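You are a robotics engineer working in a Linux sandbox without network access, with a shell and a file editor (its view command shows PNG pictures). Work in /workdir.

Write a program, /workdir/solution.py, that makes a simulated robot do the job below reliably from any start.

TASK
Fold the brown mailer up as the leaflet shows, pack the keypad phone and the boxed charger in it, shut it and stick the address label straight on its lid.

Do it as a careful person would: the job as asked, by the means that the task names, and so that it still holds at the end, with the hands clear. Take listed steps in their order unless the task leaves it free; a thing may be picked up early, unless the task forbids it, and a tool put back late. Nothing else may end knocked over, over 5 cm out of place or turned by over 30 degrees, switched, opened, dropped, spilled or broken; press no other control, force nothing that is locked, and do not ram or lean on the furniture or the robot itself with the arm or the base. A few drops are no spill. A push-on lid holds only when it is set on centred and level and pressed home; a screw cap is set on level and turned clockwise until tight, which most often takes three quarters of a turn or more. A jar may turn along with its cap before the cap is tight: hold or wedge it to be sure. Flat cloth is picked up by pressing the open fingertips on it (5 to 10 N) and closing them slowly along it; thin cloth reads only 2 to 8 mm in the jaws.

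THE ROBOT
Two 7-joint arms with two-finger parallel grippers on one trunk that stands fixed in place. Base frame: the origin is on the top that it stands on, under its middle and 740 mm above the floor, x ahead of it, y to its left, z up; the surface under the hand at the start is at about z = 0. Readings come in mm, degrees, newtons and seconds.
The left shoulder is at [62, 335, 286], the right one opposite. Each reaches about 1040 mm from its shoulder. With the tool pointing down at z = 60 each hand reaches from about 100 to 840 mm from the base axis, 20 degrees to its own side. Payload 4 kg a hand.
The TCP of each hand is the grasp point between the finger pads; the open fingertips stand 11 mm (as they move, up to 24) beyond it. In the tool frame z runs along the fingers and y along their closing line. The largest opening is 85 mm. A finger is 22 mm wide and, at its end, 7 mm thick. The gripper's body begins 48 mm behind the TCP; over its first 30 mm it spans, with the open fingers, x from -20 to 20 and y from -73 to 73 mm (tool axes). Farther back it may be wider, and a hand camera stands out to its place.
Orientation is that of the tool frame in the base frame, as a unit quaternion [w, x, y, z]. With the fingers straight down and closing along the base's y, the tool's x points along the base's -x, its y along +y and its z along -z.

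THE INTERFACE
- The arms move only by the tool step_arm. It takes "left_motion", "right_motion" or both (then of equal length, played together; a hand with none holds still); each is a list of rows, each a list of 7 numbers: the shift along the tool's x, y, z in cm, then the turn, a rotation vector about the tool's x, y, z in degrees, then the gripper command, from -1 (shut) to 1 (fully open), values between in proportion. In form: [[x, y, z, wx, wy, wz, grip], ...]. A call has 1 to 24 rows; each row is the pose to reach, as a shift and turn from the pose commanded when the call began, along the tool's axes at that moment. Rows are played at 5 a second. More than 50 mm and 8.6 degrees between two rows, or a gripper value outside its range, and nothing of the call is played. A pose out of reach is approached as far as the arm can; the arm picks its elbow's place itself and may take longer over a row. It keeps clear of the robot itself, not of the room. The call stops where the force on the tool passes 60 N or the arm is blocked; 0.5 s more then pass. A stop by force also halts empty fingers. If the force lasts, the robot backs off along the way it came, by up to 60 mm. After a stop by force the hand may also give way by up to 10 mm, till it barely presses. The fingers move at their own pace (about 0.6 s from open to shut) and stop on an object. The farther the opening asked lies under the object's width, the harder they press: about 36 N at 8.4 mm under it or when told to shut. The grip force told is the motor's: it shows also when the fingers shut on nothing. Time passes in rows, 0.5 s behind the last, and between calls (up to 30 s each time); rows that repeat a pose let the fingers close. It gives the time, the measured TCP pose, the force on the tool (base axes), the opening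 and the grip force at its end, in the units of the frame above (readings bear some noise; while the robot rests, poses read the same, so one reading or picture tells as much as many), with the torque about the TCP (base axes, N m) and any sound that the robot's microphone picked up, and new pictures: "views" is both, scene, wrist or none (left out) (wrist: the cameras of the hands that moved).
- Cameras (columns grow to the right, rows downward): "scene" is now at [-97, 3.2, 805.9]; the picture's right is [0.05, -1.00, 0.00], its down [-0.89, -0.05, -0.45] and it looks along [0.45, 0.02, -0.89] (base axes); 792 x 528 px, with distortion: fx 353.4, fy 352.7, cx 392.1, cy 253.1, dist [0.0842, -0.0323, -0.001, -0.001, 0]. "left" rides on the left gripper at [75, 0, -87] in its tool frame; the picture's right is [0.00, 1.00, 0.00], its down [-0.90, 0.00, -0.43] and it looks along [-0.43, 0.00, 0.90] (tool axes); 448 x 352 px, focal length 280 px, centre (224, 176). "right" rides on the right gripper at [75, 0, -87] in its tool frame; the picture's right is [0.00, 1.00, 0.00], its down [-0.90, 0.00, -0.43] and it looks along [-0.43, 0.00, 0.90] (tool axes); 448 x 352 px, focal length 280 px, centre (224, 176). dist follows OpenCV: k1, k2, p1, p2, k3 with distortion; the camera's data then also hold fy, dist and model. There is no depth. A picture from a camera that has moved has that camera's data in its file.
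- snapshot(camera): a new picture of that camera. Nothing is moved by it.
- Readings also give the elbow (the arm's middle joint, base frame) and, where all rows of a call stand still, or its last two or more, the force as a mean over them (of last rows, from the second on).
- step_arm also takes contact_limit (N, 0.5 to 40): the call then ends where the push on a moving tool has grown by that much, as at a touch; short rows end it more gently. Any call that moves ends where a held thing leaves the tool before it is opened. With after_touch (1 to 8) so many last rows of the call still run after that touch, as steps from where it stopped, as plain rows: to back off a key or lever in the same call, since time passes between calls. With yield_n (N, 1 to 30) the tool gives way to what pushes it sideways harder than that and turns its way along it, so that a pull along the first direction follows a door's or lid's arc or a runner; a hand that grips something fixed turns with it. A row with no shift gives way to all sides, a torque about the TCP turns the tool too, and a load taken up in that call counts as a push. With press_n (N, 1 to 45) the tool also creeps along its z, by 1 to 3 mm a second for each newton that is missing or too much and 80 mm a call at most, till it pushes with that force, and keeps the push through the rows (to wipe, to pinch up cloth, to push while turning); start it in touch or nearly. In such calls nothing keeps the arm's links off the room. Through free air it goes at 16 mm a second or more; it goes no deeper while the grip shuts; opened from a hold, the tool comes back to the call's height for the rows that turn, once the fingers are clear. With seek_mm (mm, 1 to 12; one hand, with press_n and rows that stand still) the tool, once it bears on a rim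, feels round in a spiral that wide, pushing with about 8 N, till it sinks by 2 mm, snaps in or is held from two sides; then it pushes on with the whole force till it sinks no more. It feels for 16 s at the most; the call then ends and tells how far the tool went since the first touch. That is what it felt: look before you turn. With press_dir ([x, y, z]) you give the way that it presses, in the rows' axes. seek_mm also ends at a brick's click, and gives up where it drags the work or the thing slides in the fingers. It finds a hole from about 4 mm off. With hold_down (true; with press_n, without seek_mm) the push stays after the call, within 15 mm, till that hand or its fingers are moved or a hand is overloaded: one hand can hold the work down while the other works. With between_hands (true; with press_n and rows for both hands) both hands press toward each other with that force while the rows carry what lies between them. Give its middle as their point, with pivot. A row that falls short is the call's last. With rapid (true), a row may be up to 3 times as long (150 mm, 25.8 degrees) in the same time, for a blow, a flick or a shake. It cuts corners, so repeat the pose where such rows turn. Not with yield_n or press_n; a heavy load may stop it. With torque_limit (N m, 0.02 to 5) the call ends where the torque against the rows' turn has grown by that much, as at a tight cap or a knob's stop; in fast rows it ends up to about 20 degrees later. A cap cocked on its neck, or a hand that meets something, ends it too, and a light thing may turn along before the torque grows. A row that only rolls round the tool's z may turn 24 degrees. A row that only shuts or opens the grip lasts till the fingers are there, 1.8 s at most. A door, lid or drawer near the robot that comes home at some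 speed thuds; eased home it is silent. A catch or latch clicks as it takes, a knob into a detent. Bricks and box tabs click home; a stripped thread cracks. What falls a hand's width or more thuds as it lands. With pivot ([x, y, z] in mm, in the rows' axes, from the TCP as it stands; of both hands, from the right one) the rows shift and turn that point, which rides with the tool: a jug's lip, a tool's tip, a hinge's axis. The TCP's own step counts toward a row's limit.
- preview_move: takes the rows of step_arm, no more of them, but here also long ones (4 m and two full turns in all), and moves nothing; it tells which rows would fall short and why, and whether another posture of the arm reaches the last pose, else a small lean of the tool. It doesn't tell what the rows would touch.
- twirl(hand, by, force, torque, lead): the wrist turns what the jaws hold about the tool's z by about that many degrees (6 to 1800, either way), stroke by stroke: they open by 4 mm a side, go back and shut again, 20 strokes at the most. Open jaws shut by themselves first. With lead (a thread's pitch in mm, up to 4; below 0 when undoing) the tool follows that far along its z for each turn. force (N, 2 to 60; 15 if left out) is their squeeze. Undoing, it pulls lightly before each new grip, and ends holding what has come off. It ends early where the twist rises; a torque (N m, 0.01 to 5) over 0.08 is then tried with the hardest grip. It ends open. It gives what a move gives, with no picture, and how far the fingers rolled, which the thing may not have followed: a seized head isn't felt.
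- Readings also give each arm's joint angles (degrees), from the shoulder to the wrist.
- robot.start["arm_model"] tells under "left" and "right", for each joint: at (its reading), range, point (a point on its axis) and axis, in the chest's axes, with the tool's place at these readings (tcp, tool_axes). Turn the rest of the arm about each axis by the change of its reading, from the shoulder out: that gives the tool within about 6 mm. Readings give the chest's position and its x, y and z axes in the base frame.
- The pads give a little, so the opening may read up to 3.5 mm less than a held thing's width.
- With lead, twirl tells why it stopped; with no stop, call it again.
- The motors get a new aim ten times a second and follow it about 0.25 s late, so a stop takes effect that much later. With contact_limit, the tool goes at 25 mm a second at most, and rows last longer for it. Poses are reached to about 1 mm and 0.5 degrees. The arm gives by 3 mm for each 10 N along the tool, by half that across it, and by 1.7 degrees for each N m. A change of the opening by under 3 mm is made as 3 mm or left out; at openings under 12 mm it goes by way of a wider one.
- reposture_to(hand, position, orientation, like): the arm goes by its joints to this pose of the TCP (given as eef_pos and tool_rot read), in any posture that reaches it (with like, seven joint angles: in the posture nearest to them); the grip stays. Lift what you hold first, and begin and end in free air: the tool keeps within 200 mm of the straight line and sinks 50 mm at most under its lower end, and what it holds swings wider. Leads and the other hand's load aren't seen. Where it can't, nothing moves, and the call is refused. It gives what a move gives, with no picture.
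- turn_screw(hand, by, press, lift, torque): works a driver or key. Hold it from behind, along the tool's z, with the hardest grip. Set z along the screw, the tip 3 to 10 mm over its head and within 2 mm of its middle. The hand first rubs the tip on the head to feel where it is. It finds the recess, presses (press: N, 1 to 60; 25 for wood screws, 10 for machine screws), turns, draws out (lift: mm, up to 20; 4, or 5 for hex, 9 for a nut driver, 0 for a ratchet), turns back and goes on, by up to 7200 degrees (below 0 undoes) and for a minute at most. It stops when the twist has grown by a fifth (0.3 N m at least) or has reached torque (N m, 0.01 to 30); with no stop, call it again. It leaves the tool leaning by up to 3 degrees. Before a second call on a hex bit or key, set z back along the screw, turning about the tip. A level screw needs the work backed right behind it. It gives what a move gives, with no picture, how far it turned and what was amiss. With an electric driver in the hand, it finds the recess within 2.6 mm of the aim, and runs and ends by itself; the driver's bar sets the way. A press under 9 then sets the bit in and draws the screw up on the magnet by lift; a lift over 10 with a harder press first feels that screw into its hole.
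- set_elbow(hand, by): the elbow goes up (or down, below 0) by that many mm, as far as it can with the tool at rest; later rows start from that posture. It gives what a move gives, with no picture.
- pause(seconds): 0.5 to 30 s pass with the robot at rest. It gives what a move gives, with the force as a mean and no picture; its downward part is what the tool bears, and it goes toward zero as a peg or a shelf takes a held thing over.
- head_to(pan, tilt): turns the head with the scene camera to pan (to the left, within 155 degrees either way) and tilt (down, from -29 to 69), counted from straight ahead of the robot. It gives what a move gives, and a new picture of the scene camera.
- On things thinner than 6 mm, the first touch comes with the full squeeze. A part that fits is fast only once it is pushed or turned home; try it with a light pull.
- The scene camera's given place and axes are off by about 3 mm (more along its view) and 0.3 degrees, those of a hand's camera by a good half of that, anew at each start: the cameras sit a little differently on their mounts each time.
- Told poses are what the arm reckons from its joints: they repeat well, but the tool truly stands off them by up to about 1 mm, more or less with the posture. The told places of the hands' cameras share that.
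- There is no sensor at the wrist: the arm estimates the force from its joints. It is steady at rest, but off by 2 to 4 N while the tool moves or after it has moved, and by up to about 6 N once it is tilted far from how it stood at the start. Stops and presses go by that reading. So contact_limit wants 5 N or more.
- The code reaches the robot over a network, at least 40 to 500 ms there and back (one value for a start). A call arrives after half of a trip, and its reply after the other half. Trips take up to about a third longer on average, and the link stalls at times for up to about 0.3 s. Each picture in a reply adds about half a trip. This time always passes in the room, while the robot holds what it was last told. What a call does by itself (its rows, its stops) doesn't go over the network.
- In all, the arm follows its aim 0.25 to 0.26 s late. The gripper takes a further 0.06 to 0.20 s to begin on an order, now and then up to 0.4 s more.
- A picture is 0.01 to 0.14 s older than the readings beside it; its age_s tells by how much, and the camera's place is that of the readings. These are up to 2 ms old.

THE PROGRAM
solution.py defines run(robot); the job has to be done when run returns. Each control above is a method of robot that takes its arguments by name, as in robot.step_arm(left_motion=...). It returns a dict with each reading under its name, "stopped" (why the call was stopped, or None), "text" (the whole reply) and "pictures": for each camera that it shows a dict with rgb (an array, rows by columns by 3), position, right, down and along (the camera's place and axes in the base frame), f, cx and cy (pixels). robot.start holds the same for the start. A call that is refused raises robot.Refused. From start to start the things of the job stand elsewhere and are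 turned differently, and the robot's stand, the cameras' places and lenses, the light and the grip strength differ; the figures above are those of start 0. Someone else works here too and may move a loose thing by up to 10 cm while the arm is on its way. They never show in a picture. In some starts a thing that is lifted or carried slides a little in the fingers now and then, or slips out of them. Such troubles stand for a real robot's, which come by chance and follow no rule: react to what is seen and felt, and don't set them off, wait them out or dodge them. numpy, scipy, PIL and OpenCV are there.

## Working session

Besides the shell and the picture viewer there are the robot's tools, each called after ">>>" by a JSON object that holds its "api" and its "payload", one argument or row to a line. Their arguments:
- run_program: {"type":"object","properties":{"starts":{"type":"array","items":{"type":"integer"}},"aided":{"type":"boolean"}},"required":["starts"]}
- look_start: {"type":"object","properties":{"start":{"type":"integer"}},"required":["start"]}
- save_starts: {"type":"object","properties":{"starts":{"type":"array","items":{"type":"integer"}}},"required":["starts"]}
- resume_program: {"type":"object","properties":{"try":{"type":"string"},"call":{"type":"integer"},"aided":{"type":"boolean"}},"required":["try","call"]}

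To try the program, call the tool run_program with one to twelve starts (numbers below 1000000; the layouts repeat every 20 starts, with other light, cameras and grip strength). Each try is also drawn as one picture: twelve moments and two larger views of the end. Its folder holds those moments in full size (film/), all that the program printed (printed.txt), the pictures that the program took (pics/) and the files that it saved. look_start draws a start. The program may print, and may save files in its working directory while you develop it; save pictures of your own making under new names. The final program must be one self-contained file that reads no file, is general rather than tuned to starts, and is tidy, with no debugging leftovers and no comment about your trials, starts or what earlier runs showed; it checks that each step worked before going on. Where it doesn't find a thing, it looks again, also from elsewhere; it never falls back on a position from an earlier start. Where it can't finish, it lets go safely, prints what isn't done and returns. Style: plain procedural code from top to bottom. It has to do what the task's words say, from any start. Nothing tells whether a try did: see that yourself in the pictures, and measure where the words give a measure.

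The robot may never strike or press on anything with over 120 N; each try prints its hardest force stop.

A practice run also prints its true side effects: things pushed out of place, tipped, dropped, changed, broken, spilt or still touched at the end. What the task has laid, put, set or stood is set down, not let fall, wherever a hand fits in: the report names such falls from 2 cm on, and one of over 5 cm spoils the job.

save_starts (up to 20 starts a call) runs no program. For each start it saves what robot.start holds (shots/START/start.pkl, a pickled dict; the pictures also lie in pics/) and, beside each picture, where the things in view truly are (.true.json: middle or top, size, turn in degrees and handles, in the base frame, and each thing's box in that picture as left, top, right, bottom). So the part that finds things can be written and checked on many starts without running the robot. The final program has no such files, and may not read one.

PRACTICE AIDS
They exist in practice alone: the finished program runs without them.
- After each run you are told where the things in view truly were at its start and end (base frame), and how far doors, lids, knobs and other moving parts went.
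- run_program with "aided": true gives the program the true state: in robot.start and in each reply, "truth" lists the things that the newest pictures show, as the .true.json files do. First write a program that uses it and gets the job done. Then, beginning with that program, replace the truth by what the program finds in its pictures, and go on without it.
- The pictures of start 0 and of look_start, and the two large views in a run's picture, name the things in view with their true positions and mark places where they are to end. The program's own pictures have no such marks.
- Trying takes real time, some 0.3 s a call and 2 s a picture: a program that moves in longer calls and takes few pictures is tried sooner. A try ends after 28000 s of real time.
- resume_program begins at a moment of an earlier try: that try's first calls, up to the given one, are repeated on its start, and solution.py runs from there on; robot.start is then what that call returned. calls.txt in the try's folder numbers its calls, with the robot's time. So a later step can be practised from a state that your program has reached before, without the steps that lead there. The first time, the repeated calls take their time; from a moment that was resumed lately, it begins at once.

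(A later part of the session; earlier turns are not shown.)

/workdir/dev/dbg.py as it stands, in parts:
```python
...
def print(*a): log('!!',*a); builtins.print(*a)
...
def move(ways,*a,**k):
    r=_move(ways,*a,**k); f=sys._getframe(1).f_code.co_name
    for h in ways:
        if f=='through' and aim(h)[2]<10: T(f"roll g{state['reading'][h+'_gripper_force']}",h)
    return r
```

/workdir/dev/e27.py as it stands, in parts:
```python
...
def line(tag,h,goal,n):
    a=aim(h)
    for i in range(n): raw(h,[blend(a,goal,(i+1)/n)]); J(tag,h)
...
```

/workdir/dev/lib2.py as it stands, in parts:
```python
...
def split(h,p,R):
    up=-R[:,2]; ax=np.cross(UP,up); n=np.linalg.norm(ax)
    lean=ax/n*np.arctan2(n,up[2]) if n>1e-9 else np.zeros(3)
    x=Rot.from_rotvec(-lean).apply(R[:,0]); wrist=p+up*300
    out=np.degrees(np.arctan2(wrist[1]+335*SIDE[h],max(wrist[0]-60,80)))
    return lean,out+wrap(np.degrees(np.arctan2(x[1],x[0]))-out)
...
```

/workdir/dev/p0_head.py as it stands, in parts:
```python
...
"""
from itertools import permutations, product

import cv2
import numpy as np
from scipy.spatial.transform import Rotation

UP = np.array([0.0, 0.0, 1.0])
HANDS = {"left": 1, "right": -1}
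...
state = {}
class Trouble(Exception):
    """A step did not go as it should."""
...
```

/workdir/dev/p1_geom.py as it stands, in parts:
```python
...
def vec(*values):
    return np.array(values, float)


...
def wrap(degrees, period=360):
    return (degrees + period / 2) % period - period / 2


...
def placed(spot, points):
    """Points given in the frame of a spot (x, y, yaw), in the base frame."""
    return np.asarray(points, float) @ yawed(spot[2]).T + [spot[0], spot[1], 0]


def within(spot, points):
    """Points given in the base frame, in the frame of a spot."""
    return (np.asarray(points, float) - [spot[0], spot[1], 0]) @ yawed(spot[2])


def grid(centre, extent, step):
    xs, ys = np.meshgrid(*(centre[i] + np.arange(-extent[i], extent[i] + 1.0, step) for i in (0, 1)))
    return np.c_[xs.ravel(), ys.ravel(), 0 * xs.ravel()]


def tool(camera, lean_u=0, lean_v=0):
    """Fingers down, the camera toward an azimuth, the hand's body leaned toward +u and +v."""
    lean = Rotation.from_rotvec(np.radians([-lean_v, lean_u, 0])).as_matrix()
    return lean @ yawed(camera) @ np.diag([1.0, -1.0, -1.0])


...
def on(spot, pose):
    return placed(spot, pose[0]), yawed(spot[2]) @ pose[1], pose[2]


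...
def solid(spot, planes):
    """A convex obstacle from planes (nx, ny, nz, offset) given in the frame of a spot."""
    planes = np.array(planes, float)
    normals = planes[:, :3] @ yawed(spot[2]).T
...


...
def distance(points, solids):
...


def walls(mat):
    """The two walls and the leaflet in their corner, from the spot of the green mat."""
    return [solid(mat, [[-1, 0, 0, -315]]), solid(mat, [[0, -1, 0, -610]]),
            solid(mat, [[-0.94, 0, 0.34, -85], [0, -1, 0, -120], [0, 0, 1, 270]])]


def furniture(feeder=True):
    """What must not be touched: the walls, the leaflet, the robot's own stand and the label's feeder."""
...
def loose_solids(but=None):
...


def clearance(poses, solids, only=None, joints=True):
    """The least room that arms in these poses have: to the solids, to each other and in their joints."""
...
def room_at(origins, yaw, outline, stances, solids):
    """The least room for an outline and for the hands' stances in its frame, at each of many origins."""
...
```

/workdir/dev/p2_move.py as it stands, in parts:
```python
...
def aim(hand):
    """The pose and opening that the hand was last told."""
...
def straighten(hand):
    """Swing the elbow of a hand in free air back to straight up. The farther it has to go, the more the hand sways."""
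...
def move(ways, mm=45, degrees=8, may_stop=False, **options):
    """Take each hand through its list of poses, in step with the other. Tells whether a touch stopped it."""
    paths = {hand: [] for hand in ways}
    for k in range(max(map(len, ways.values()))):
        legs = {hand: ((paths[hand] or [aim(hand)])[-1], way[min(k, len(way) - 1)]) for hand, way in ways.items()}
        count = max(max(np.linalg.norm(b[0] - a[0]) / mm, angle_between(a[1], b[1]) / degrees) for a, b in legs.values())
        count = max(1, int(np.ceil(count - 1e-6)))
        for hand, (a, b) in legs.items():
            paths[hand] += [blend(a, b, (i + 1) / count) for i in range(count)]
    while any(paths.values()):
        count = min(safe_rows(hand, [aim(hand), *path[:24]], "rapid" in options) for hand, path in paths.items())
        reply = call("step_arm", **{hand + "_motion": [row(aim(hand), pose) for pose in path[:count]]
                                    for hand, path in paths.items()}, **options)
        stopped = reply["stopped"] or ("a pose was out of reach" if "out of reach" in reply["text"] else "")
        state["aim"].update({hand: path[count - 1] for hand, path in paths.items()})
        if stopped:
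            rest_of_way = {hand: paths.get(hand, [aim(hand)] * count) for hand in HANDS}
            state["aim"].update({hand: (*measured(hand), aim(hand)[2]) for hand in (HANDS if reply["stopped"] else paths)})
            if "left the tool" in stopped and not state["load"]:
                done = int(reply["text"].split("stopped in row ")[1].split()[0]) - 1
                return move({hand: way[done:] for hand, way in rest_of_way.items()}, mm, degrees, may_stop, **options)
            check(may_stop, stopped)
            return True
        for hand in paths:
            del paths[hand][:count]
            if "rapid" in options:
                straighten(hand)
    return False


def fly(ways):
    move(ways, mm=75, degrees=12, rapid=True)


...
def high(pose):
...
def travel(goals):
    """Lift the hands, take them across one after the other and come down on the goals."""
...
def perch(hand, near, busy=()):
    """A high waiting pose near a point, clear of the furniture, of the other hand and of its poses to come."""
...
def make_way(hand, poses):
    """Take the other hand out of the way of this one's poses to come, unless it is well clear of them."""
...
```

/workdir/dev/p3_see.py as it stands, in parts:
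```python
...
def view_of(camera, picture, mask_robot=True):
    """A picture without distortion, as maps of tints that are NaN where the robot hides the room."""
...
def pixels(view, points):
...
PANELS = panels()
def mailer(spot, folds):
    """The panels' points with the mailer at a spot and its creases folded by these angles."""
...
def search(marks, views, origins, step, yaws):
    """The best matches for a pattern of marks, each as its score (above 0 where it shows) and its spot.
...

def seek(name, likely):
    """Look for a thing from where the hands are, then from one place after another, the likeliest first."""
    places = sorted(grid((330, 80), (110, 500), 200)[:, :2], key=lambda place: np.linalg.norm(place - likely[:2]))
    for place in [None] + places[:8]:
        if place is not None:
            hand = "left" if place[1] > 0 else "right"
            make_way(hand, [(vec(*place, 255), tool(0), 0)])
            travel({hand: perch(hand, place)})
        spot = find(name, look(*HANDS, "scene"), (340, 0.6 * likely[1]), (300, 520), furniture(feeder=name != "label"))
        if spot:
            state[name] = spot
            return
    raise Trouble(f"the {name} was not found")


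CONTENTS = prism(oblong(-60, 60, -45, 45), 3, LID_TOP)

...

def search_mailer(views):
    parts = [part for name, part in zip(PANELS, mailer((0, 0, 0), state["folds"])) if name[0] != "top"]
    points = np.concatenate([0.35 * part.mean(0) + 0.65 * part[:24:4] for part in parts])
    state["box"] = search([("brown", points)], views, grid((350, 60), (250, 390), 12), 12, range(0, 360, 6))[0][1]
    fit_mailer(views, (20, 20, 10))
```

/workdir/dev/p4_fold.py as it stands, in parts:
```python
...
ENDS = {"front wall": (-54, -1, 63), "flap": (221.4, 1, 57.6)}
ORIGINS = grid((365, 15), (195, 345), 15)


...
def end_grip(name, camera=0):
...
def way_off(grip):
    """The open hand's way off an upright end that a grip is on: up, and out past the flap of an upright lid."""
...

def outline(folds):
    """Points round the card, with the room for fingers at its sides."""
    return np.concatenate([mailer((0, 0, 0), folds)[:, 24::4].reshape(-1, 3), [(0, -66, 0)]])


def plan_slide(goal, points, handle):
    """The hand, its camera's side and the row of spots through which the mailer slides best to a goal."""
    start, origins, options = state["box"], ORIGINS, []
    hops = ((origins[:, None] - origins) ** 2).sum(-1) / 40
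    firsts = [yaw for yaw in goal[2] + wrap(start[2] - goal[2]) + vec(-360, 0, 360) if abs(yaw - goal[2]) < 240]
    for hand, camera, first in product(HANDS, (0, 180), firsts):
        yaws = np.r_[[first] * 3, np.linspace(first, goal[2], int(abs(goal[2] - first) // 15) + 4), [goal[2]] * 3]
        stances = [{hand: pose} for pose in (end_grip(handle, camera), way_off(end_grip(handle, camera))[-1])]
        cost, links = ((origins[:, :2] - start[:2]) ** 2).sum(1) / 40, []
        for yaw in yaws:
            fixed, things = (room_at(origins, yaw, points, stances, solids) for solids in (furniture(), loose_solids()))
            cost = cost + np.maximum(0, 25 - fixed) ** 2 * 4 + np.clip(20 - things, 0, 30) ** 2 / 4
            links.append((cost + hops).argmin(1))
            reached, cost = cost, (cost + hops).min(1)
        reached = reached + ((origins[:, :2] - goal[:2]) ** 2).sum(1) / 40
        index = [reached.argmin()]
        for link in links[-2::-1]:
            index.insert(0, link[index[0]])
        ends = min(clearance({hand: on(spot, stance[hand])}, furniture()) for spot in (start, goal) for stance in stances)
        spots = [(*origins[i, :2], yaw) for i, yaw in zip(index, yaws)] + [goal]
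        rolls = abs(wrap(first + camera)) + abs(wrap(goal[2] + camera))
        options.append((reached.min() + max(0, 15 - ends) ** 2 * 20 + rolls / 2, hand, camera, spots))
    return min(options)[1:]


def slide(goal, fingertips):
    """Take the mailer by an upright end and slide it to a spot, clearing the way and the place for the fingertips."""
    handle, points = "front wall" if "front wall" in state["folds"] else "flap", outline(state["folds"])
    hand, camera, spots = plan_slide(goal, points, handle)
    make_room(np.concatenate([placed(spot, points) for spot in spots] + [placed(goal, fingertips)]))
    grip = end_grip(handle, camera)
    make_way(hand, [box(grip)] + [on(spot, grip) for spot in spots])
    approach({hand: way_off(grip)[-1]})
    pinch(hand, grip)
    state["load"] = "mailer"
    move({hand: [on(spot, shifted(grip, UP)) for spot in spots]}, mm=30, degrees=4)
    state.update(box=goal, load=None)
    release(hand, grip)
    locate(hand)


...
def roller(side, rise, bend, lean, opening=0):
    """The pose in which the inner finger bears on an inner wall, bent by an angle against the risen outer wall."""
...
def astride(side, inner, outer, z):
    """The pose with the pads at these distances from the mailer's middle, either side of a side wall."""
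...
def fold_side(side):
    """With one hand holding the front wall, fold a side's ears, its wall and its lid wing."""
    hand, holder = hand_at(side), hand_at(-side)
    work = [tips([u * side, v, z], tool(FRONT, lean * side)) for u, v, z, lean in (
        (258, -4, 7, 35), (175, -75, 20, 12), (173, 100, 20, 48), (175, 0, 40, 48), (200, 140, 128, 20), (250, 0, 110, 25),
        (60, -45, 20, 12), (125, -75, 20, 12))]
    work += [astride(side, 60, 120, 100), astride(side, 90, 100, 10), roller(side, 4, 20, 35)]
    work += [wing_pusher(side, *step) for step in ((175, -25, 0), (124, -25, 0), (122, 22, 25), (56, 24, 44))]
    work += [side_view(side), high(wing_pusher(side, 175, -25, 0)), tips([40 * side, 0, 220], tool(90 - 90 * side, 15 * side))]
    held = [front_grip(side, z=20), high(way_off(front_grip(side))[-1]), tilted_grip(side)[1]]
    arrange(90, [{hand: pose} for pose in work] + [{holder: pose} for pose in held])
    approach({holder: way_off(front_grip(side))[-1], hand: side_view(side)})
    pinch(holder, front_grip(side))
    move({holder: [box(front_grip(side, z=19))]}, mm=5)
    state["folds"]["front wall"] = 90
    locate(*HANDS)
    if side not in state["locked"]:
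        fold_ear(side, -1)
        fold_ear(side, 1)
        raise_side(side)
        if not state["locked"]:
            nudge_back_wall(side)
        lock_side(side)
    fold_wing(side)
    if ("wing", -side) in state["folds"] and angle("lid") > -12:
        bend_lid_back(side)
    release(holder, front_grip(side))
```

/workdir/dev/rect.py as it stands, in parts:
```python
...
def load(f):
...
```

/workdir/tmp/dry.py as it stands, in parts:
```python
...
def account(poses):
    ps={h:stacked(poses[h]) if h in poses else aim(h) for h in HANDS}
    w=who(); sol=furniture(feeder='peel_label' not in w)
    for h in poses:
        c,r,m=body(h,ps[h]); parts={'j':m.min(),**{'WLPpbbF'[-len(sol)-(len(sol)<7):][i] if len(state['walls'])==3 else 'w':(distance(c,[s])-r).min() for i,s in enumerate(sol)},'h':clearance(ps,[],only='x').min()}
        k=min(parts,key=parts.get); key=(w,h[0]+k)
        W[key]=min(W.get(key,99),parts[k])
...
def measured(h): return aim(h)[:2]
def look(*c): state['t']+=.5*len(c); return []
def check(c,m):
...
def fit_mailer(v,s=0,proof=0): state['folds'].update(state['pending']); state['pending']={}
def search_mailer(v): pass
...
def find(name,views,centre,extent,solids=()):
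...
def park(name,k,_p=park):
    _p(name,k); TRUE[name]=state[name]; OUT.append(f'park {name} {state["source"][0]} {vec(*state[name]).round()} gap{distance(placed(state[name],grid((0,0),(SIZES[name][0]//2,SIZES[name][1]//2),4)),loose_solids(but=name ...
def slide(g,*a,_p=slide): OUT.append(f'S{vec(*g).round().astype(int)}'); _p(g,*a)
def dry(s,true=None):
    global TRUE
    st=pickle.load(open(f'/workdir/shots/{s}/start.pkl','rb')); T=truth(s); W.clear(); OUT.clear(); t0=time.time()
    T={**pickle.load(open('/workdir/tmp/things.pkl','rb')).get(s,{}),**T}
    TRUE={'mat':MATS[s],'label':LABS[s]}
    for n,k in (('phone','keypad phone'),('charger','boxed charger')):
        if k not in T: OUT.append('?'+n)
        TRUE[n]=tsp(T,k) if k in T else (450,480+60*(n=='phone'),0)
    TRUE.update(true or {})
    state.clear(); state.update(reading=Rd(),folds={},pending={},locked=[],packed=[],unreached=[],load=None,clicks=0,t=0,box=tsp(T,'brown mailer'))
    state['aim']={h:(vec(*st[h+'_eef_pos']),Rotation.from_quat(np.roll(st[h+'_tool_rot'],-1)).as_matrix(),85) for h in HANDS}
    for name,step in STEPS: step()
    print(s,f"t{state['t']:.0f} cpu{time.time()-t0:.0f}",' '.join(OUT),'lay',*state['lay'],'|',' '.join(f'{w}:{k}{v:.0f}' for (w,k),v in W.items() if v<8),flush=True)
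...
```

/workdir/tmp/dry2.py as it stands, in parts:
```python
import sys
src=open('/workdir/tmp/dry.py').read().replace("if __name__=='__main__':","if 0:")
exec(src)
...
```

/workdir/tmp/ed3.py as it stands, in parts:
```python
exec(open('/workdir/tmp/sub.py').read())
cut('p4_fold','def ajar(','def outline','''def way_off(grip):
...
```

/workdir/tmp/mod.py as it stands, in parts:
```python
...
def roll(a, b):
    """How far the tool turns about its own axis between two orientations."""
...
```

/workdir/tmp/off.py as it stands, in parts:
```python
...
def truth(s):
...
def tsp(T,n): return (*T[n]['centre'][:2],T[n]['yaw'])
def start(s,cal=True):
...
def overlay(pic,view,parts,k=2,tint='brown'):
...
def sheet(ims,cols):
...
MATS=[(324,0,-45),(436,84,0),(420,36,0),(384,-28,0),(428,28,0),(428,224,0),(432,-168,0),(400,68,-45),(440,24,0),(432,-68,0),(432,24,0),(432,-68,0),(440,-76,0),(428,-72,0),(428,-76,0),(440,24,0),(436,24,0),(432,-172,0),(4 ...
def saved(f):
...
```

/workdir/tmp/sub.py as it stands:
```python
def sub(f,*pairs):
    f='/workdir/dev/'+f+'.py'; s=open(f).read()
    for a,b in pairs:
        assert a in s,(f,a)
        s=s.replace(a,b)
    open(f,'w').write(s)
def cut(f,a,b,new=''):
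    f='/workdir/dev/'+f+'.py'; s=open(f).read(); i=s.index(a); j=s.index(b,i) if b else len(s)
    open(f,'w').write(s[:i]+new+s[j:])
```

```bash
cd /workdir && cat tmp/t1.py | head -40; cat tmp/leaf.py; cat > tmp/ov.py <<'E'
exec(open('/workdir/tmp/off.py').read())
import sys
# ov.py cols RUN/n,n ...  overlay of the model after the fit
ims=[]
for f in sys.argv[2:]:
    run,ns=f.split('/'); d=sorted(glob.glob(f'/workdir/runs/*{run}'))[-1]
    for n in ns.split(','):
        r=pickle.load(gzip.open(f'{d}/look{int(n):03d}.pkl')); state.update({k:r[k] for k in ('load','source','lay','locked') if k in r})
        r,p,v=saved(f'{d}/look{int(n):03d}.pkl')
        parts=mailer(r['box'],{**r['folds'],**r['pending']})
        im=overlay(p,v,parts,k=2)
        if v['camera']=='scene':
            c=(pixels(v,parts.reshape(-1,3).mean(0))*2).astype(int); x,y=max(0,c[0]-224),max(0,c[1]-176); im=im[y:y+352,x:x+448]
        ims.append(cv2.resize(im,(560,440)))
sheet(ims,int(sys.argv[1]))
E
python tmp/ov.py 3 063_start234/532,533,534 063_start238/194,195,196
```

```text
exec(open('/workdir/tmp/off.py').read())
def ld(run,ns):
    V=[];P=[]
    for n in ns:
        r=pickle.load(gzip.open(f'/workdir/runs/{run}/look{n:03d}.pkl')); state.update({k:v for k,v in r.items() if k not in('pictures','truth')})
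        (c,p),=r['pictures'].items(); V.append(view_of(c,p)); P.append(p)
    return V,P
for run,ns in (('062_start203',(542,543,544)),('062_start207',(498,499,500)),('062_start201',(481,482,483))):
    V,P=ld(run,ns); parts=mailer(state['box'],state['folds'])
    print(fit(lambda v: mailer(v,state['folds']),state['box'],(5,5,2),V,'brown'),state['box'],brown_vote(V,parts))
    if run[-1]=='3': sheet([overlay(p,v,parts,1) for p,v in zip(P,V)],3)
import gzip,pickle,glob,sys,numpy as np,cv2
d=sorted(glob.glob('/workdir/runs/'+sys.argv[1]))[-1]; P=np.array([float(x) for x in sys.argv[2].split(',')]); ref=None
for f in sorted(glob.glob(d+'/look*.pkl')):
    r=pickle.load(gzip.open(f)); n=int(f[-7:-4])
    if 'scene' not in r['pictures']: continue
    p=r['pictures']['scene']; g=cv2.cvtColor(p['rgb'],cv2.COLOR_RGB2GRAY).astype(np.float32)
    l=(P-p['position'])@np.array([p['right'],p['down'],p['along']]).T; x,y=(np.array([p['cx'],p['cy']])+p['f']*l[:2]/l[2]).astype(int)
    if ref is None: ref=g; continue
    o=[]
    for dx in (-45,-15,15,45):
      for dy in (-15,15):
        X,Y=x+dx,y+dy
        if Y<22 or X<22: continue
        m=cv2.matchTemplate(g[Y-21:Y+22,X-21:X+22],ref[Y-13:Y+14,X-13:X+14],cv2.TM_CCOEFF_NORMED); _,v,_,loc=cv2.minMaxLoc(m)
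        if v>.85 and ref[Y-13:Y+14,X-13:X+14].std()>12: o.append((loc[0]-8,loc[1]-8))
    print(n,r['who'],o)
```

View /workdir/tmp/a.png

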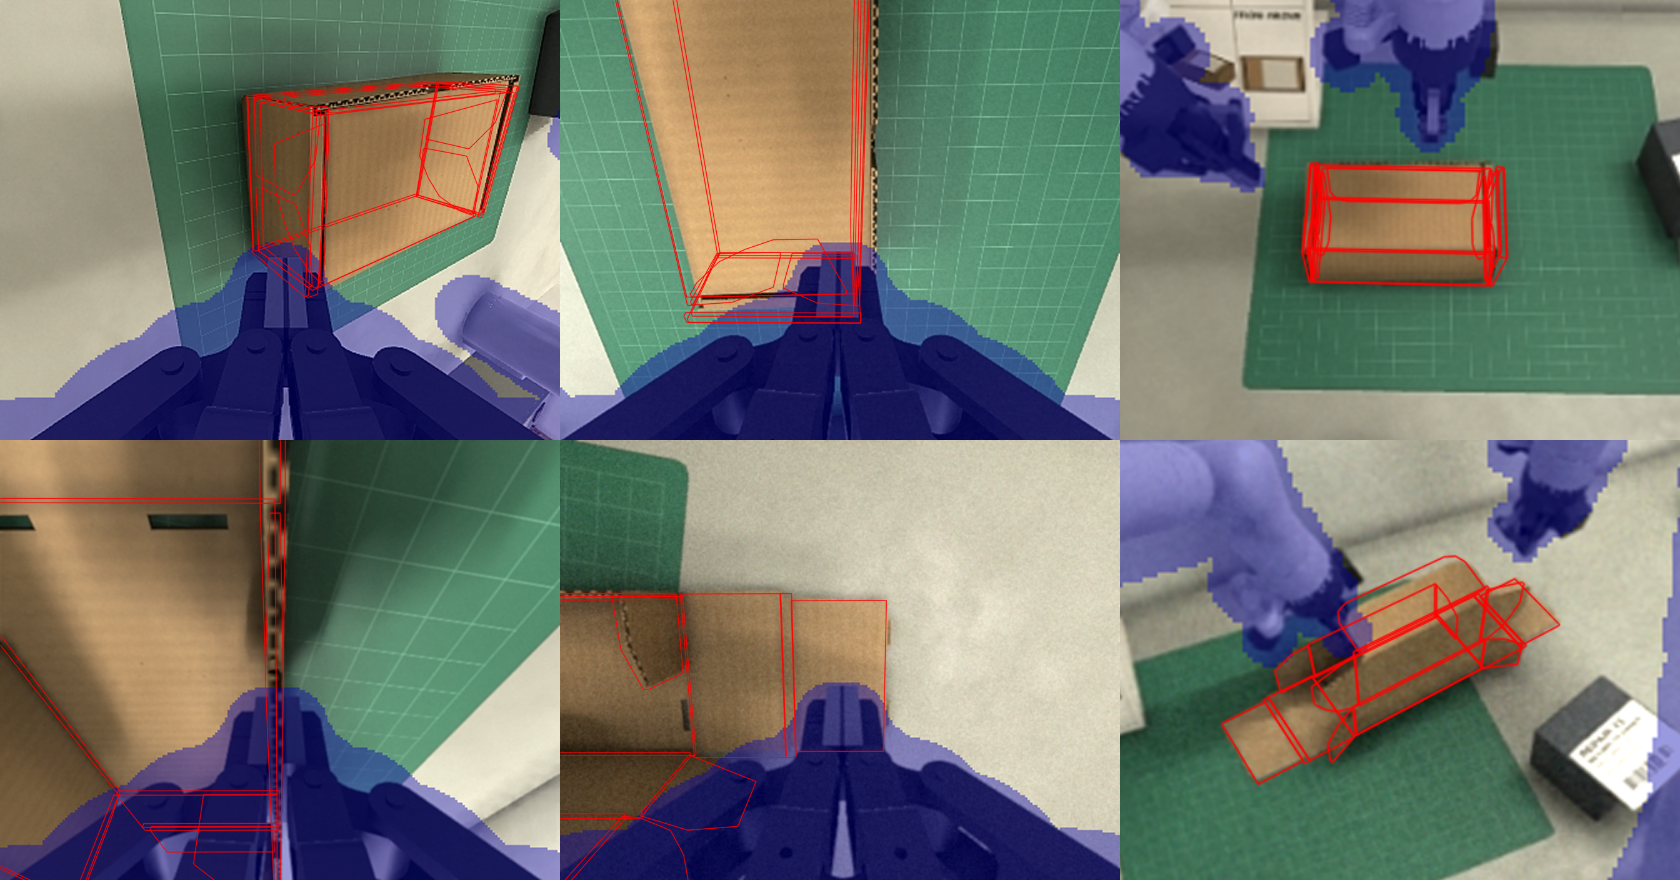

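```bash
cd /workdir && cat > tmp/top.py <<'E'
exec(open('/workdir/tmp/off.py').read())
import sys
ims=[]
for s in map(int,sys.argv[2:]):
    P=start(s,False); p=P['scene']; v=view_of('scene',p,False)
    f=p['f']; K=lambda fy:np.array([[f,0,p['cx']-.5],[0,fy,p['cy']-.5],[0,0,1]]); im=cv2.undistort(p['rgb'][...,::-1].copy(),K(p['fy']),np.array(p['dist'],float),None,K(f))
    X,Y=np.meshgrid(np.arange(400,-500,-2.),np.arange(700,-1000,-2.),indexing='ij')
    pts=placed(MATS[s] if len(MATS[s])==3 else (*MATS[s],0),np.dstack([X,Y,0*X+float(sys.argv[1])]))
    o=cv2.remap(im,np.nan_to_num(pixels(v,pts),nan=-9).astype(np.float32),None,cv2.INTER_LINEAR); o=cv2.convertScaleAbs(o,alpha=1.4)
    for y in range(-900,700,100): cv2.line(o,((700-y)//2,0),((700-y)//2,8),(0,255,255)); cv2.putText(o,str(y),((700-y)//2-14,20),0,.35,(0,255,255))
    for x in range(-400,400,100): cv2.putText(o,str(x),(0,(400-x)//2),0,.35,(0,255,255))
    cv2.line(o,(650,0),(650,450),(0,0,255)); cv2.line(o,(290,0),(290,155),(0,0,255)); cv2.line(o,(0,155),(290,155),(0,0,255)); cv2.putText(o,str(s),(20,440),0,.8,(0,255,255))
    ims.append(o)
sheet(ims,2)
E
python tmp/top.py 0 3 6 15 17 5 19
```

```text
(no output)
```

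View /workdir/tmp/a.png

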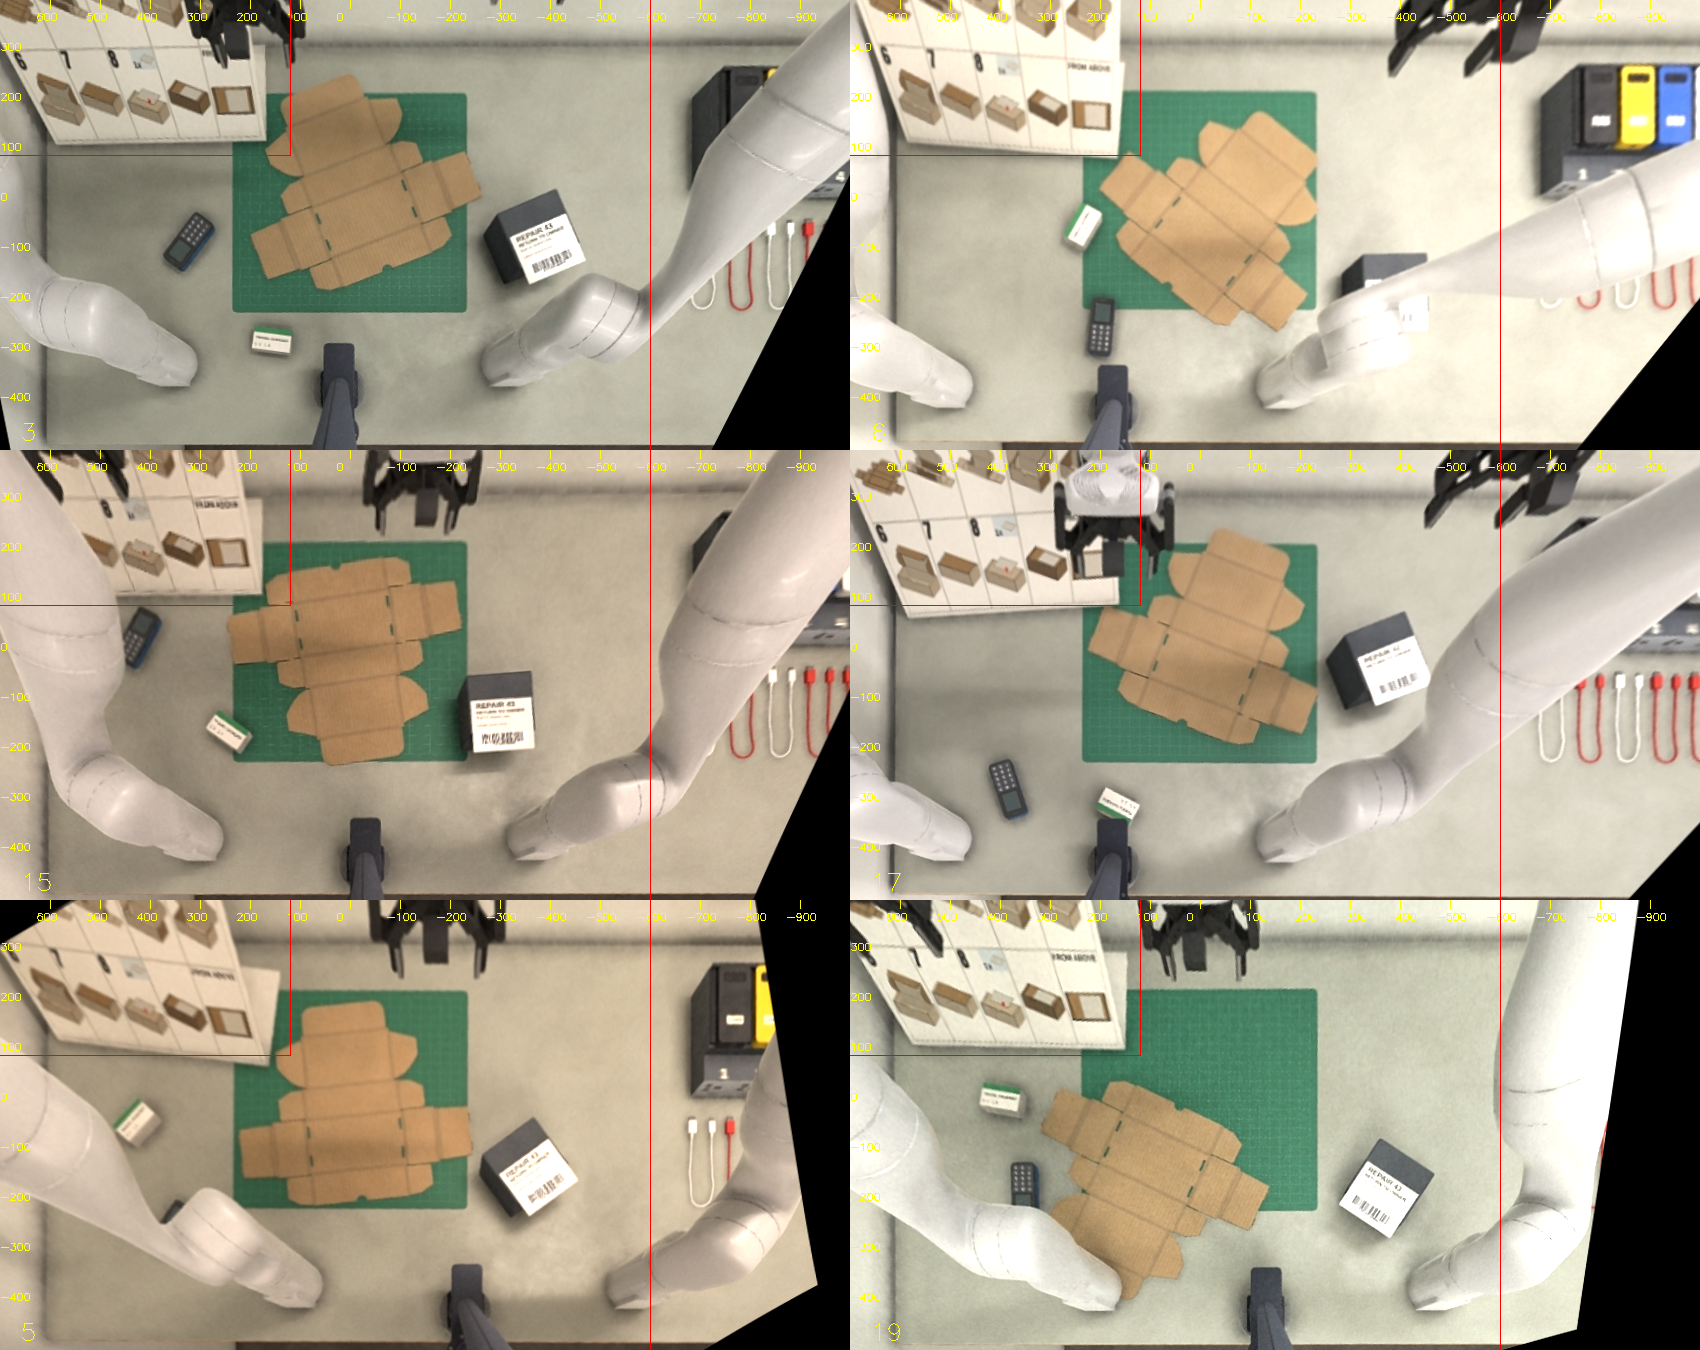

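```bash
cd /workdir && python - <<'E'
exec(open('tmp/off.py').read())
th=pickle.load(open('tmp/things.pkl','rb'))
print(th[15]['leaflet']); print(th[15].get('label feeder'))
for s in range(20):
    T={**th[s],**truth(s)}; m=MATS[s] if len(MATS[s])==3 else (*MATS[s],0)
    print(s,*[(n[:7],within(m,[*tsp(T,n)[:2],0])[:2].round(),round(tsp(T,n)[2]-m[2])) for n in ('leaflet','label feeder','brown mailer') if n in T])
E
sed -n 1,12p tmp/o0
```

```text
{'name': 'leaflet', 'centre': [641.0, 415.0, 133.0], 'size': [420.0, 193.0, 265.0], 'yaw': -90.0, 'tilt': 0, 'foot_top_z': [0.0, 265.0], 'box': [32, 149, 448, 352]}
{'name': 'label feeder', 'centre': [286.0, -247.0, 38.0], 'size': [120.0, 118.0, 75.0], 'yaw': -86.0, 'tilt': 0, 'foot_top_z': [0.0, 75.0]}
0 ('label f', array([  40., -264.]), -72) ('brown m', array([-180.,   25.]), -80)
1 ('leaflet', array([205., 381.]), -90) ('label f', array([  34., -321.]), -90) ('brown m', array([-87., -39.]), 157)
2 ('leaflet', array([193., 360.]), -93) ('label f', array([  51., -331.]), -63) ('brown m', array([-86., -23.]), -115)
3 ('leaflet', array([212., 386.]), -89) ('label f', array([ -98., -335.]), -67) ('brown m', array([-29., -25.]), -69)
4 ('leaflet', array([213., 387.]), -90) ('label f', array([ -41., -339.]), -78) ('brown m', array([-170.,  -18.]), -80)
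5 ('leaflet', array([188., 368.]), -97) ('label f', array([-158., -333.]), -54) ('brown m', array([-84.,  -6.]), -84)
6 ('leaflet', array([192., 366.]), -94) ('label f', array([-204., -347.]), -89) ('brown m', array([-85.,  -9.]), -128)
7 ('label f', array([  23., -344.]), -112) ('brown m', array([-141.,  -18.]), 54)
8 ('leaflet', array([182., 370.]), -90) ('label f', array([-118., -326.]), -65) ('brown m', array([ -6., -11.]), 87)
9 ('leaflet', array([188., 329.]), -91) ('label f', array([  40., -245.]), -102) ('brown m', array([-143.,   15.]), 6)
10 ('leaflet', array([203., 381.]), -91) ('label f', array([-199., -314.]), -57) ('brown m', array([-190.,   30.]), -56)
11 ('leaflet', array([185., 332.]), -90) ('label f', array([  34., -271.]), -67) ('brown m', array([-177.,   22.]), 162)
12 ('leaflet', array([205., 380.]), -91) ('label f', array([  32., -333.]), -99) ('brown m', array([-199.,  116.]), -173)
13 ('leaflet', array([217., 376.]), -90) ('brown m', array([-97.,  92.]), -179)
14 ('leaflet', array([213., 391.]), -90) ('label f', array([  30., -264.]), -77) ('brown m', array([-154.,   -9.]), -14)
15 ('leaflet', array([201., 391.]), -90) ('label f', array([-154., -271.]), -86) ('brown m', array([48., 17.]), 98)
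16 ('leaflet', array([203., 382.]), -89) ('brown m', array([-36.,   9.]), -102)
17 ('leaflet', array([175., 380.]), -86) ('label f', array([ -46., -325.]), -68) ('brown m', array([-35.,  -5.]), -111)
18 ('leaflet', array([214., 384.]), -91) ('label f', array([-153., -315.]), -70) ('brown m', array([13., 10.]), 104)
19 ('leaflet', array([192., 360.]), -91) ('label f', array([-206., -348.]), -124) ('brown m', array([-125.,   95.]), 65)
0 t849 cpu254 S[350 195   0] park phone left [450. 600. 180.] gap41 park charger left [570. 500. 150.] gap43 S[380 285 120] S[290 315 100] S[380  15  80] S[365  45  90] lay right [1, 180, 15] 55 180 30 | slide:lP-4 release:lP-4 let_down:rj-15 press_label:rh6
2 t888 cpu229 S[380  15  10] park phone right [390. 420.  60.] gap44 S[500 -15 120] S[305 315 100] park phone left [410. 540. 300.] gap47 park charger left [ 250. -200.   30.] gap99 S[290 -60  70] park charger right [590.  60. 300.] gap53 S[395   0  90] lay right [1, 0, 15] 35 0 20 | >rest:lj-29 >fold_wing:rj3 fold_side:rj6 release:rj6
4 t826 cpu175 S[395   0  10] S[485 -15 110] S[365 195 100] park phone left [330. 520.   0.] gap82 park charger left [450. 520. 270.] gap42 S[290 -60  70] S[425   0  90] lay right [1, 0, 45] 35 180 20 | >rest:lj-11 fold_side:rj6 release:rj6
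6 t867 cpu166 S[ 425 -285    0] S[ 500 -315  100] S[ 425 -240  100] S[ 320 -300   80] S[365  30  90] park phone left [390. 340. 150.] gap54 park charger left [ 530. -120.  180.] gap50 lay right [1, 0, 15] 35 0 20 | >rest:rj-13 raise_lid:lh2 >fold_wing:lj7
8 t804 cpu92 S[410 -60   0] park phone left [330. 540. 150.] gap37 S[485 -15 110] S[ 500 -225  100] S[ 485 -225  100] S[410  15  90] lay right [1, 0, 60] 35 180 20 | >rest:lj-1 >pick:lp-2 pick:lp4 >fold_wing:lj3
10 t803 cpu99 S[410 -60   0] S[485 -15 110] S[ 500 -120   90] S[ 425 -255   90] S[410   0  90] park phone left [350. 500.   0.] gap108 lay right [1, 0, 60] 35 180 20 | >rest:lj-40 peel:lh7 >fold_side:lj6 >fold_wing:lj1
12 t843 cpu103 S[395 -90  10] park phone left [370. 440. 330.] gap48 S[ 500 -105  110] S[380  90 100] park charger left [ 250. -240.  180.] gap107 S[305 -90  70] S[395   0  90] lay right [-1, 180, 45] 35 0 30 | >rest:lj-3 peel:rj-1
14 t818 cpu87 S[365 -15   0] S[380  75  90] park phone left [370. 440. 330.] gap48 park charger left [450. 360.  60.] gap30 S[380 105 100] S[305 -90  70] S[395   0  90] lay right [1, 0, 15] 25 0 20 | >rest:rj-26 >pick:lp1 pick:lp-8
16 t828 cpu128 S[410 -60   0] S[485 -15 110] S[425   0 100] S[ 365 -240   80] S[395   0  90] park phone left [350. 500. 180.] gap75 park charger left [350. 540.   0.] gap72 lay left [-1, 180, 60] 25 180 20 | >rest:lj-1 >slide:lj-10 pick:lj3
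18 t806 cpu103 S[ 410 -195    0] park phone left [390. 440. 150.] gap46 S[ 500 -105  110] S[ 485 -240  100] S[ 410 -285   90] S[395   0  90] lay right [1, 0, 15] 55 0 20 | >rest:lj-3 >raise_end:lh4 >fold_wing:lj-11
```

```bash
cd /workdir && python - <<'E'
exec(open('/workdir/tmp/sub.py').read())
sub('p0_head',("import numpy as np\n","import numpy as np\nfrom scipy.sparse import csr_array\nfrom scipy.sparse.csgraph import dijkstra\n"))
sub('p1_geom',('''    """The two walls and the leaflet in their corner, from the spot of the green mat."""
    return [solid(mat, [[-1, 0, 0, -315]]), solid(mat, [[0, -1, 0, -610]]),
            solid(mat, [[-0.94, 0, 0.34, -85], [0, -1, 0, -120], [0, 0, 1, 270]])]''','''    """The two walls, the leaflet in their corner and the bench's other things, from the spot of the green mat."""
    return [solid(mat, [[-1, 0, 0, -315]]), solid(mat, [[0, -1, 0, -610]]),
            solid(mat, [[-0.94, 0, 0.34, -85], [0, -1, 0, -120], [0, 0, 1, 270]]),
            solid(mat, [[-1, 0, 0, 230], [0, 1, 0, -675], [0, 0, 1, 90]])]'''))
cut('p4_fold','def outline(folds):','def slide(goal','''def outline(folds):
    """Points round the card, with the room for fingers at its front."""
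    points = np.concatenate([mailer((0, 0, 0), folds)[:, 24:].reshape(-1, 3), [(0, -66, 0)]])
    return points[np.unique(np.round(points / 30), axis=0, return_index=True)[1]]


def cheapest_way(tolls, start, goal):
    """The cost and the spots of the cheapest way between two spots, given the tolls at every yaw and origin."""
    cells = np.arange(tolls.size).reshape(len(YAWS), -1, len(set(SLIDES[:, 0])))
    steps = np.array([step for step in product((-1, 0, 1), repeat=3) if any(step)])
    onward = np.array([np.roll(cells, step, (0, 1, 2))[:, 1:-1, 1:-1].ravel() for step in steps])
    costs = tolls.ravel()[onward] * np.linalg.norm(steps * [2, 1, 1], axis=1)[:, None]
    graph = csr_array((costs.ravel(), (np.resize(cells[:, 1:-1, 1:-1], onward.size), onward.ravel())), (tolls.size,) * 2)
    first, last = (abs(wrap(YAWS - spot[2])).argmin() * len(SLIDES) + np.hypot(*(SLIDES[:, :2] - spot[:2]).T).argmin()
                   for spot in (start, goal))
    totals, toward = dijkstra(graph, indices=last, return_predecessors=True)
    way = [first]
    while toward[way[-1]] >= 0:
        way.append(toward[way[-1]])
    return totals[first], [(*SLIDES[cell % len(SLIDES), :2], YAWS[cell // len(SLIDES)]) for cell in way[1:-1]] + [goal]


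def plan_slide(goal, points, handle):
    """The hand, its camera's side and the row of spots through which the mailer slides best to a goal."""
    def rooms(points, stances, solids):
        return np.array([room_at(SLIDES, yaw, points, stances, solids) for yaw in YAWS])

    start, options = state["box"], []
    card, things = (rooms(points, [], solids) for solids in (furniture(), loose_solids()))
    for hand, camera in product(HANDS, (0, 180)):
        poses = end_grip(handle, camera), way_off(end_grip(handle, camera))[-1]
        arm = rooms(poses[0][0][None], [{hand: poses[0]}], furniture())
        tolls = 8 + np.maximum(0, 30 - np.minimum(card, arm)) ** 2 + np.clip(20 - things, 0, 30) ** 2 / 10 + 1e5 * (arm < -15)
        cost, spots = cheapest_way(tolls, start, goal)
        ends = min(clearance({hand: on(spot, pose)}, furniture()) for spot in (start, goal) for pose in poses)
        rolls = abs(wrap(start[2] + camera)) + abs(wrap(goal[2] + camera))
        options.append((cost + max(0, 15 - ends) ** 2 * 20 + rolls / 2, hand, camera, spots))
    return min(options)[1:]


''')
sub('p4_fold',("ORIGINS = grid((365, 15), (195, 345), 15)\n","ORIGINS, SLIDES, YAWS = grid((365, 15), (195, 345), 15), grid((365, 15), (255, 420), 15), np.arange(0, 360, 10)\n"))
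s=open('tmp/dry.py').read()
s=s.replace("""'WLPpbbF'[-len(sol)-(len(sol)<7):][i] if len(state['walls'])==3 else 'w'""","""'WLPDpbbF'[i] if len(state['walls'])==4 else 'w'""")
s=s.replace("""def slide(g,*a,_p=slide): OUT.append(f'S{vec(*g).round().astype(int)}'); _p(g,*a)""","""def plan_slide(g,points,handle,_p=plan_slide):
    t=time.time(); r=_p(g,points,handle); sp=np.array([state['box'],*r[2]]); sp[:,2]=np.unwrap(sp[:,2],period=360)
    pts=mailer((0,0,0),state['folds']).reshape(-1,3); pts=np.r_[pts,(pts[1:]+pts[:-1])[np.arange(len(pts)-1)%24!=23]/2]
    allp=np.array([placed(a+(b-a)*t,pts) for a,b in zip(sp,sp[1:]) for t in (.25,.5,.75,1)])
    sol=furniture(); lf=TRUE.get('leaflet'); sol[2]=solid(lf,[[1,0,0,210],[-1,0,0,210],[0,-.94,.34,96*.94],[0,0,1,265]]) if lf else sol[2]
    d=[distance(allp,[x]).min() for x in sol]
    OUT.append(f"S{vec(*g).round().astype(int)}{r[0][0]}{len(sp)}:{'WLPDpbbF'[np.argmin(d)]}{min(d):.0f}"); return r""")
s=s.replace("    TRUE.update(true or {})","    if 'leaflet' in T: TRUE['leaflet']=tsp(T,'leaflet')\n    TRUE.update(true or {})")
s=s.replace("OUT.append(f'park {name} {state[\"source\"][0]} {vec(*state[name]).round()} gap","OUT.append(f'P{name[0]}{state[\"source\"][0][0]}{vec(*state[name]).round()}g")
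open('tmp/dry.py','w').write(s)
E
(python tmp/dry2.py 13 15 > tmp/o0 2>&1 & python tmp/dry2.py 13 3 > tmp/o1 2>&1; wait); cat tmp/o0 tmp/o1; python -c "
exec(open('tmp/off.py').read())
print(len(outline({})))"
```

```text
 J >rest left -24 q [  -7.   20.    0.   92.    0.   68. -173.] reach 518.0 p [495. 385. 253.] az -180 box [488.  41.  98.]
15 t837 cpu103 S[395  15  10]r43:P3 Pcl[350. 540. 150.]g43 S[395 120 100]l16:p28 S[ 515 -120   90]l18:P52 S[ 425 -255   90]r10:F17 S[410  30  90]r21:F17 lay right [1, 0, 60] 25 180 20 | >rest:lj-24 >fold_side:lj-5 >fold_wing:lj1 peel_label:rj-5
 J >rest right -20 q [  8.  24.   0.  86.   0.  70. 172.] reach 541.0 p [ 519. -262.  254.] az 180 box [355. -53. -69.]
 J >fold_wing left -10 q [  38.   39.    0.  146. -145.   59.   12.] reach 240.0 p [314. -65. 123.] az 90 box [ 440. -240.  100.]
3 t816 cpu96 S[ 335 -105  -10]l17:F9 S[485 -75 120]r24:F23 Pcl[370. 500. 180.]g60 S[ 440 -240  100]r13:F28 S[380 -75  90]r12:F27 Ppl[370. 380. 330.]g43 lay right [1, 0, 30] 35 0 20 | >rest:rj-20 raise_end:lh6 >fold_back_wall:lj5 slide:lj3 fold_ear:rF-8 raise_side:lP6 >fold_wing:lj-10 fold_wing:lj-1
111
```

```bash
cd /workdir && python - <<'E'
exec(open('/workdir/tmp/sub.py').read())
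sub('p4_fold',('''    points = np.concatenate([mailer((0, 0, 0), folds)[:, 24:].reshape(-1, 3), [(0, -66, 0)]])
''','''    points = np.concatenate([mailer((0, 0, 0), folds)[:, 24:].reshape(-1, 3), [(0, -66, 0)]])
    points = points[np.argsort(-np.linalg.norm(points, axis=1))]
'''),
("    work += [astride(side, 60, 120, 100), astride(side, 90, 100, 10), roller(side, 4, 20, 35)]","    work += [high(astride(side, 95, 95, 95)), astride(side, 60, 120, 100), astride(side, 90, 100, 10), roller(side, 4, 20, 35)]"))
sub('p2_move',('''        stopped = reply["stopped"] or ("a pose was out of reach" if "out of reach" in reply["text"] else "")
        state["aim"].update({hand: path[count - 1] for hand, path in paths.items()})
        if stopped:
            rest_of_way = {hand: paths.get(hand, [aim(hand)] * count) for hand in HANDS}
            state["aim"].update({hand: (*measured(hand), aim(hand)[2]) for hand in (HANDS if reply["stopped"] else paths)})
            if "left the tool" in stopped and not state["load"]:
                done = int(reply["text"].split("stopped in row ")[1].split()[0]) - 1
                return move({hand: way[done:] for hand, way in rest_of_way.items()}, mm, degrees, may_stop, **options)
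            check(may_stop, stopped)
            return True
        for hand in paths:
            del paths[hand][:count]
            if "rapid" in options:
                straighten(hand)
    return False
''','''        state["aim"].update({hand: path[count - 1] for hand, path in paths.items()})
        if reply["stopped"]:
            rest_of_way = {hand: paths.get(hand, [aim(hand)] * count) for hand in HANDS}
            state["aim"].update({hand: (*measured(hand), aim(hand)[2]) for hand in HANDS})
            if "left the tool" in reply["stopped"] and not state["load"]:
                done = int(reply["text"].split("stopped in row ")[1].split()[0]) - 1
                return move({hand: way[done:] for hand, way in rest_of_way.items()}, mm, degrees, may_stop, **options)
            check(may_stop, reply["stopped"])
            return True
        if "out of reach" in reply["text"]:
            short = max(np.linalg.norm(measured(hand)[0] - aim(hand)[0]) for hand in paths)
            state["aim"].update({hand: (*measured(hand), aim(hand)[2]) for hand in paths})
            check(may_stop or short < (25 if "rapid" in options else 6), "a pose was out of reach")
        for hand in paths:
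            del paths[hand][:count]
            if "rapid" in options:
                straighten(hand)
    return False
'''))
cut('p3_see','def seek(name, likely):','CONTENTS =','''def outlooks(likely):
    """Pictures from where the hands are, then from one place after another, the nearest to a likely spot first."""
    yield look(*HANDS, "scene")
    for place in sorted(grid((330, 80), (110, 500), 200)[:, :2], key=lambda place: np.linalg.norm(place - likely[:2]))[:8]:
        hand = "left" if place[1] > 0 else "right"
        make_way(hand, [(vec(*place, 255), tool(0), 0)])
        travel({hand: perch(hand, place)})
        yield look(*HANDS, "scene")


def seek(name, likely):
    for views in outlooks(likely):
        spot = find(name, views, (340, 0.6 * likely[1]), (300, 520), furniture(feeder=name != "label"))
        if spot:
            state[name] = spot
            return
    raise Trouble(f"the {name} was not found")


''')
cut('p3_see','def search_mailer(views):',None,'''def seek_mailer(likely):
    """Find the mailer as it is folded, near a likely spot or anywhere else. Gives the pictures that show it."""
    parts = [part for name, part in zip(PANELS, mailer((0, 0, 0), state["folds"])) if name[0] != "top"]
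    marks = [("brown", np.concatenate([0.35 * part.mean(0) + 0.65 * part[:24:4] for part in parts]))]
    for views in outlooks(likely):
        for guess in (likely, search(marks, views, grid((350, 30), (250, 480), 12), 12, range(0, 360, 6))[0][1]):
            state["box"] = guess
            with suppress(Trouble):
                fit_mailer(views, (20, 20, 10))
                return views
    state["box"] = likely
    raise Trouble("the mailer was not found")
''')
sub('p0_head',("from itertools","from contextlib import suppress\nfrom itertools"))
E
grep -n "search_mailer" dev/p*.py dev/dbg.py tmp/dry.py; grep -n "return True\|may_stop" dev/p*.py | head -20; grep -n "if move(\|= move(" dev/p*.py
```

```text
dev/p7_run.py:23:    search_mailer(views)
dev/p7_run.py:57:            search_mailer(views)
tmp/dry.py:42:def search_mailer(v): pass
dev/p2_move.py:69:def move(ways, mm=45, degrees=8, may_stop=False, **options):
dev/p2_move.py:88:                return move({hand: way[done:] for hand, way in rest_of_way.items()}, mm, degrees, may_stop, **options)
dev/p2_move.py:89:            check(may_stop, reply["stopped"])
dev/p2_move.py:90:            return True
dev/p2_move.py:94:            check(may_stop or short < (25 if "rapid" in options else 6), "a pose was out of reach")
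dev/p4_fold.py:410:        move({hand: [box(astride(side, *step)) for step in steps]}, mm=mm, may_stop=True)
dev/p4_fold.py:467:    move({hand: [box(wing_pusher(side, 55, 11.5, 13))]}, mm=3, may_stop=True)
dev/p5_pack.py:72:         mm=8, contact_limit=8, may_stop=True)
dev/p7_run.py:41:            move({hand: [opened(aim(hand), min(85, width(hand) + 14) if width(hand) > 0.1 else 0)]}, may_stop=True)
dev/p7_run.py:45:            move({hand: way}, mm=20, may_stop=True)
```

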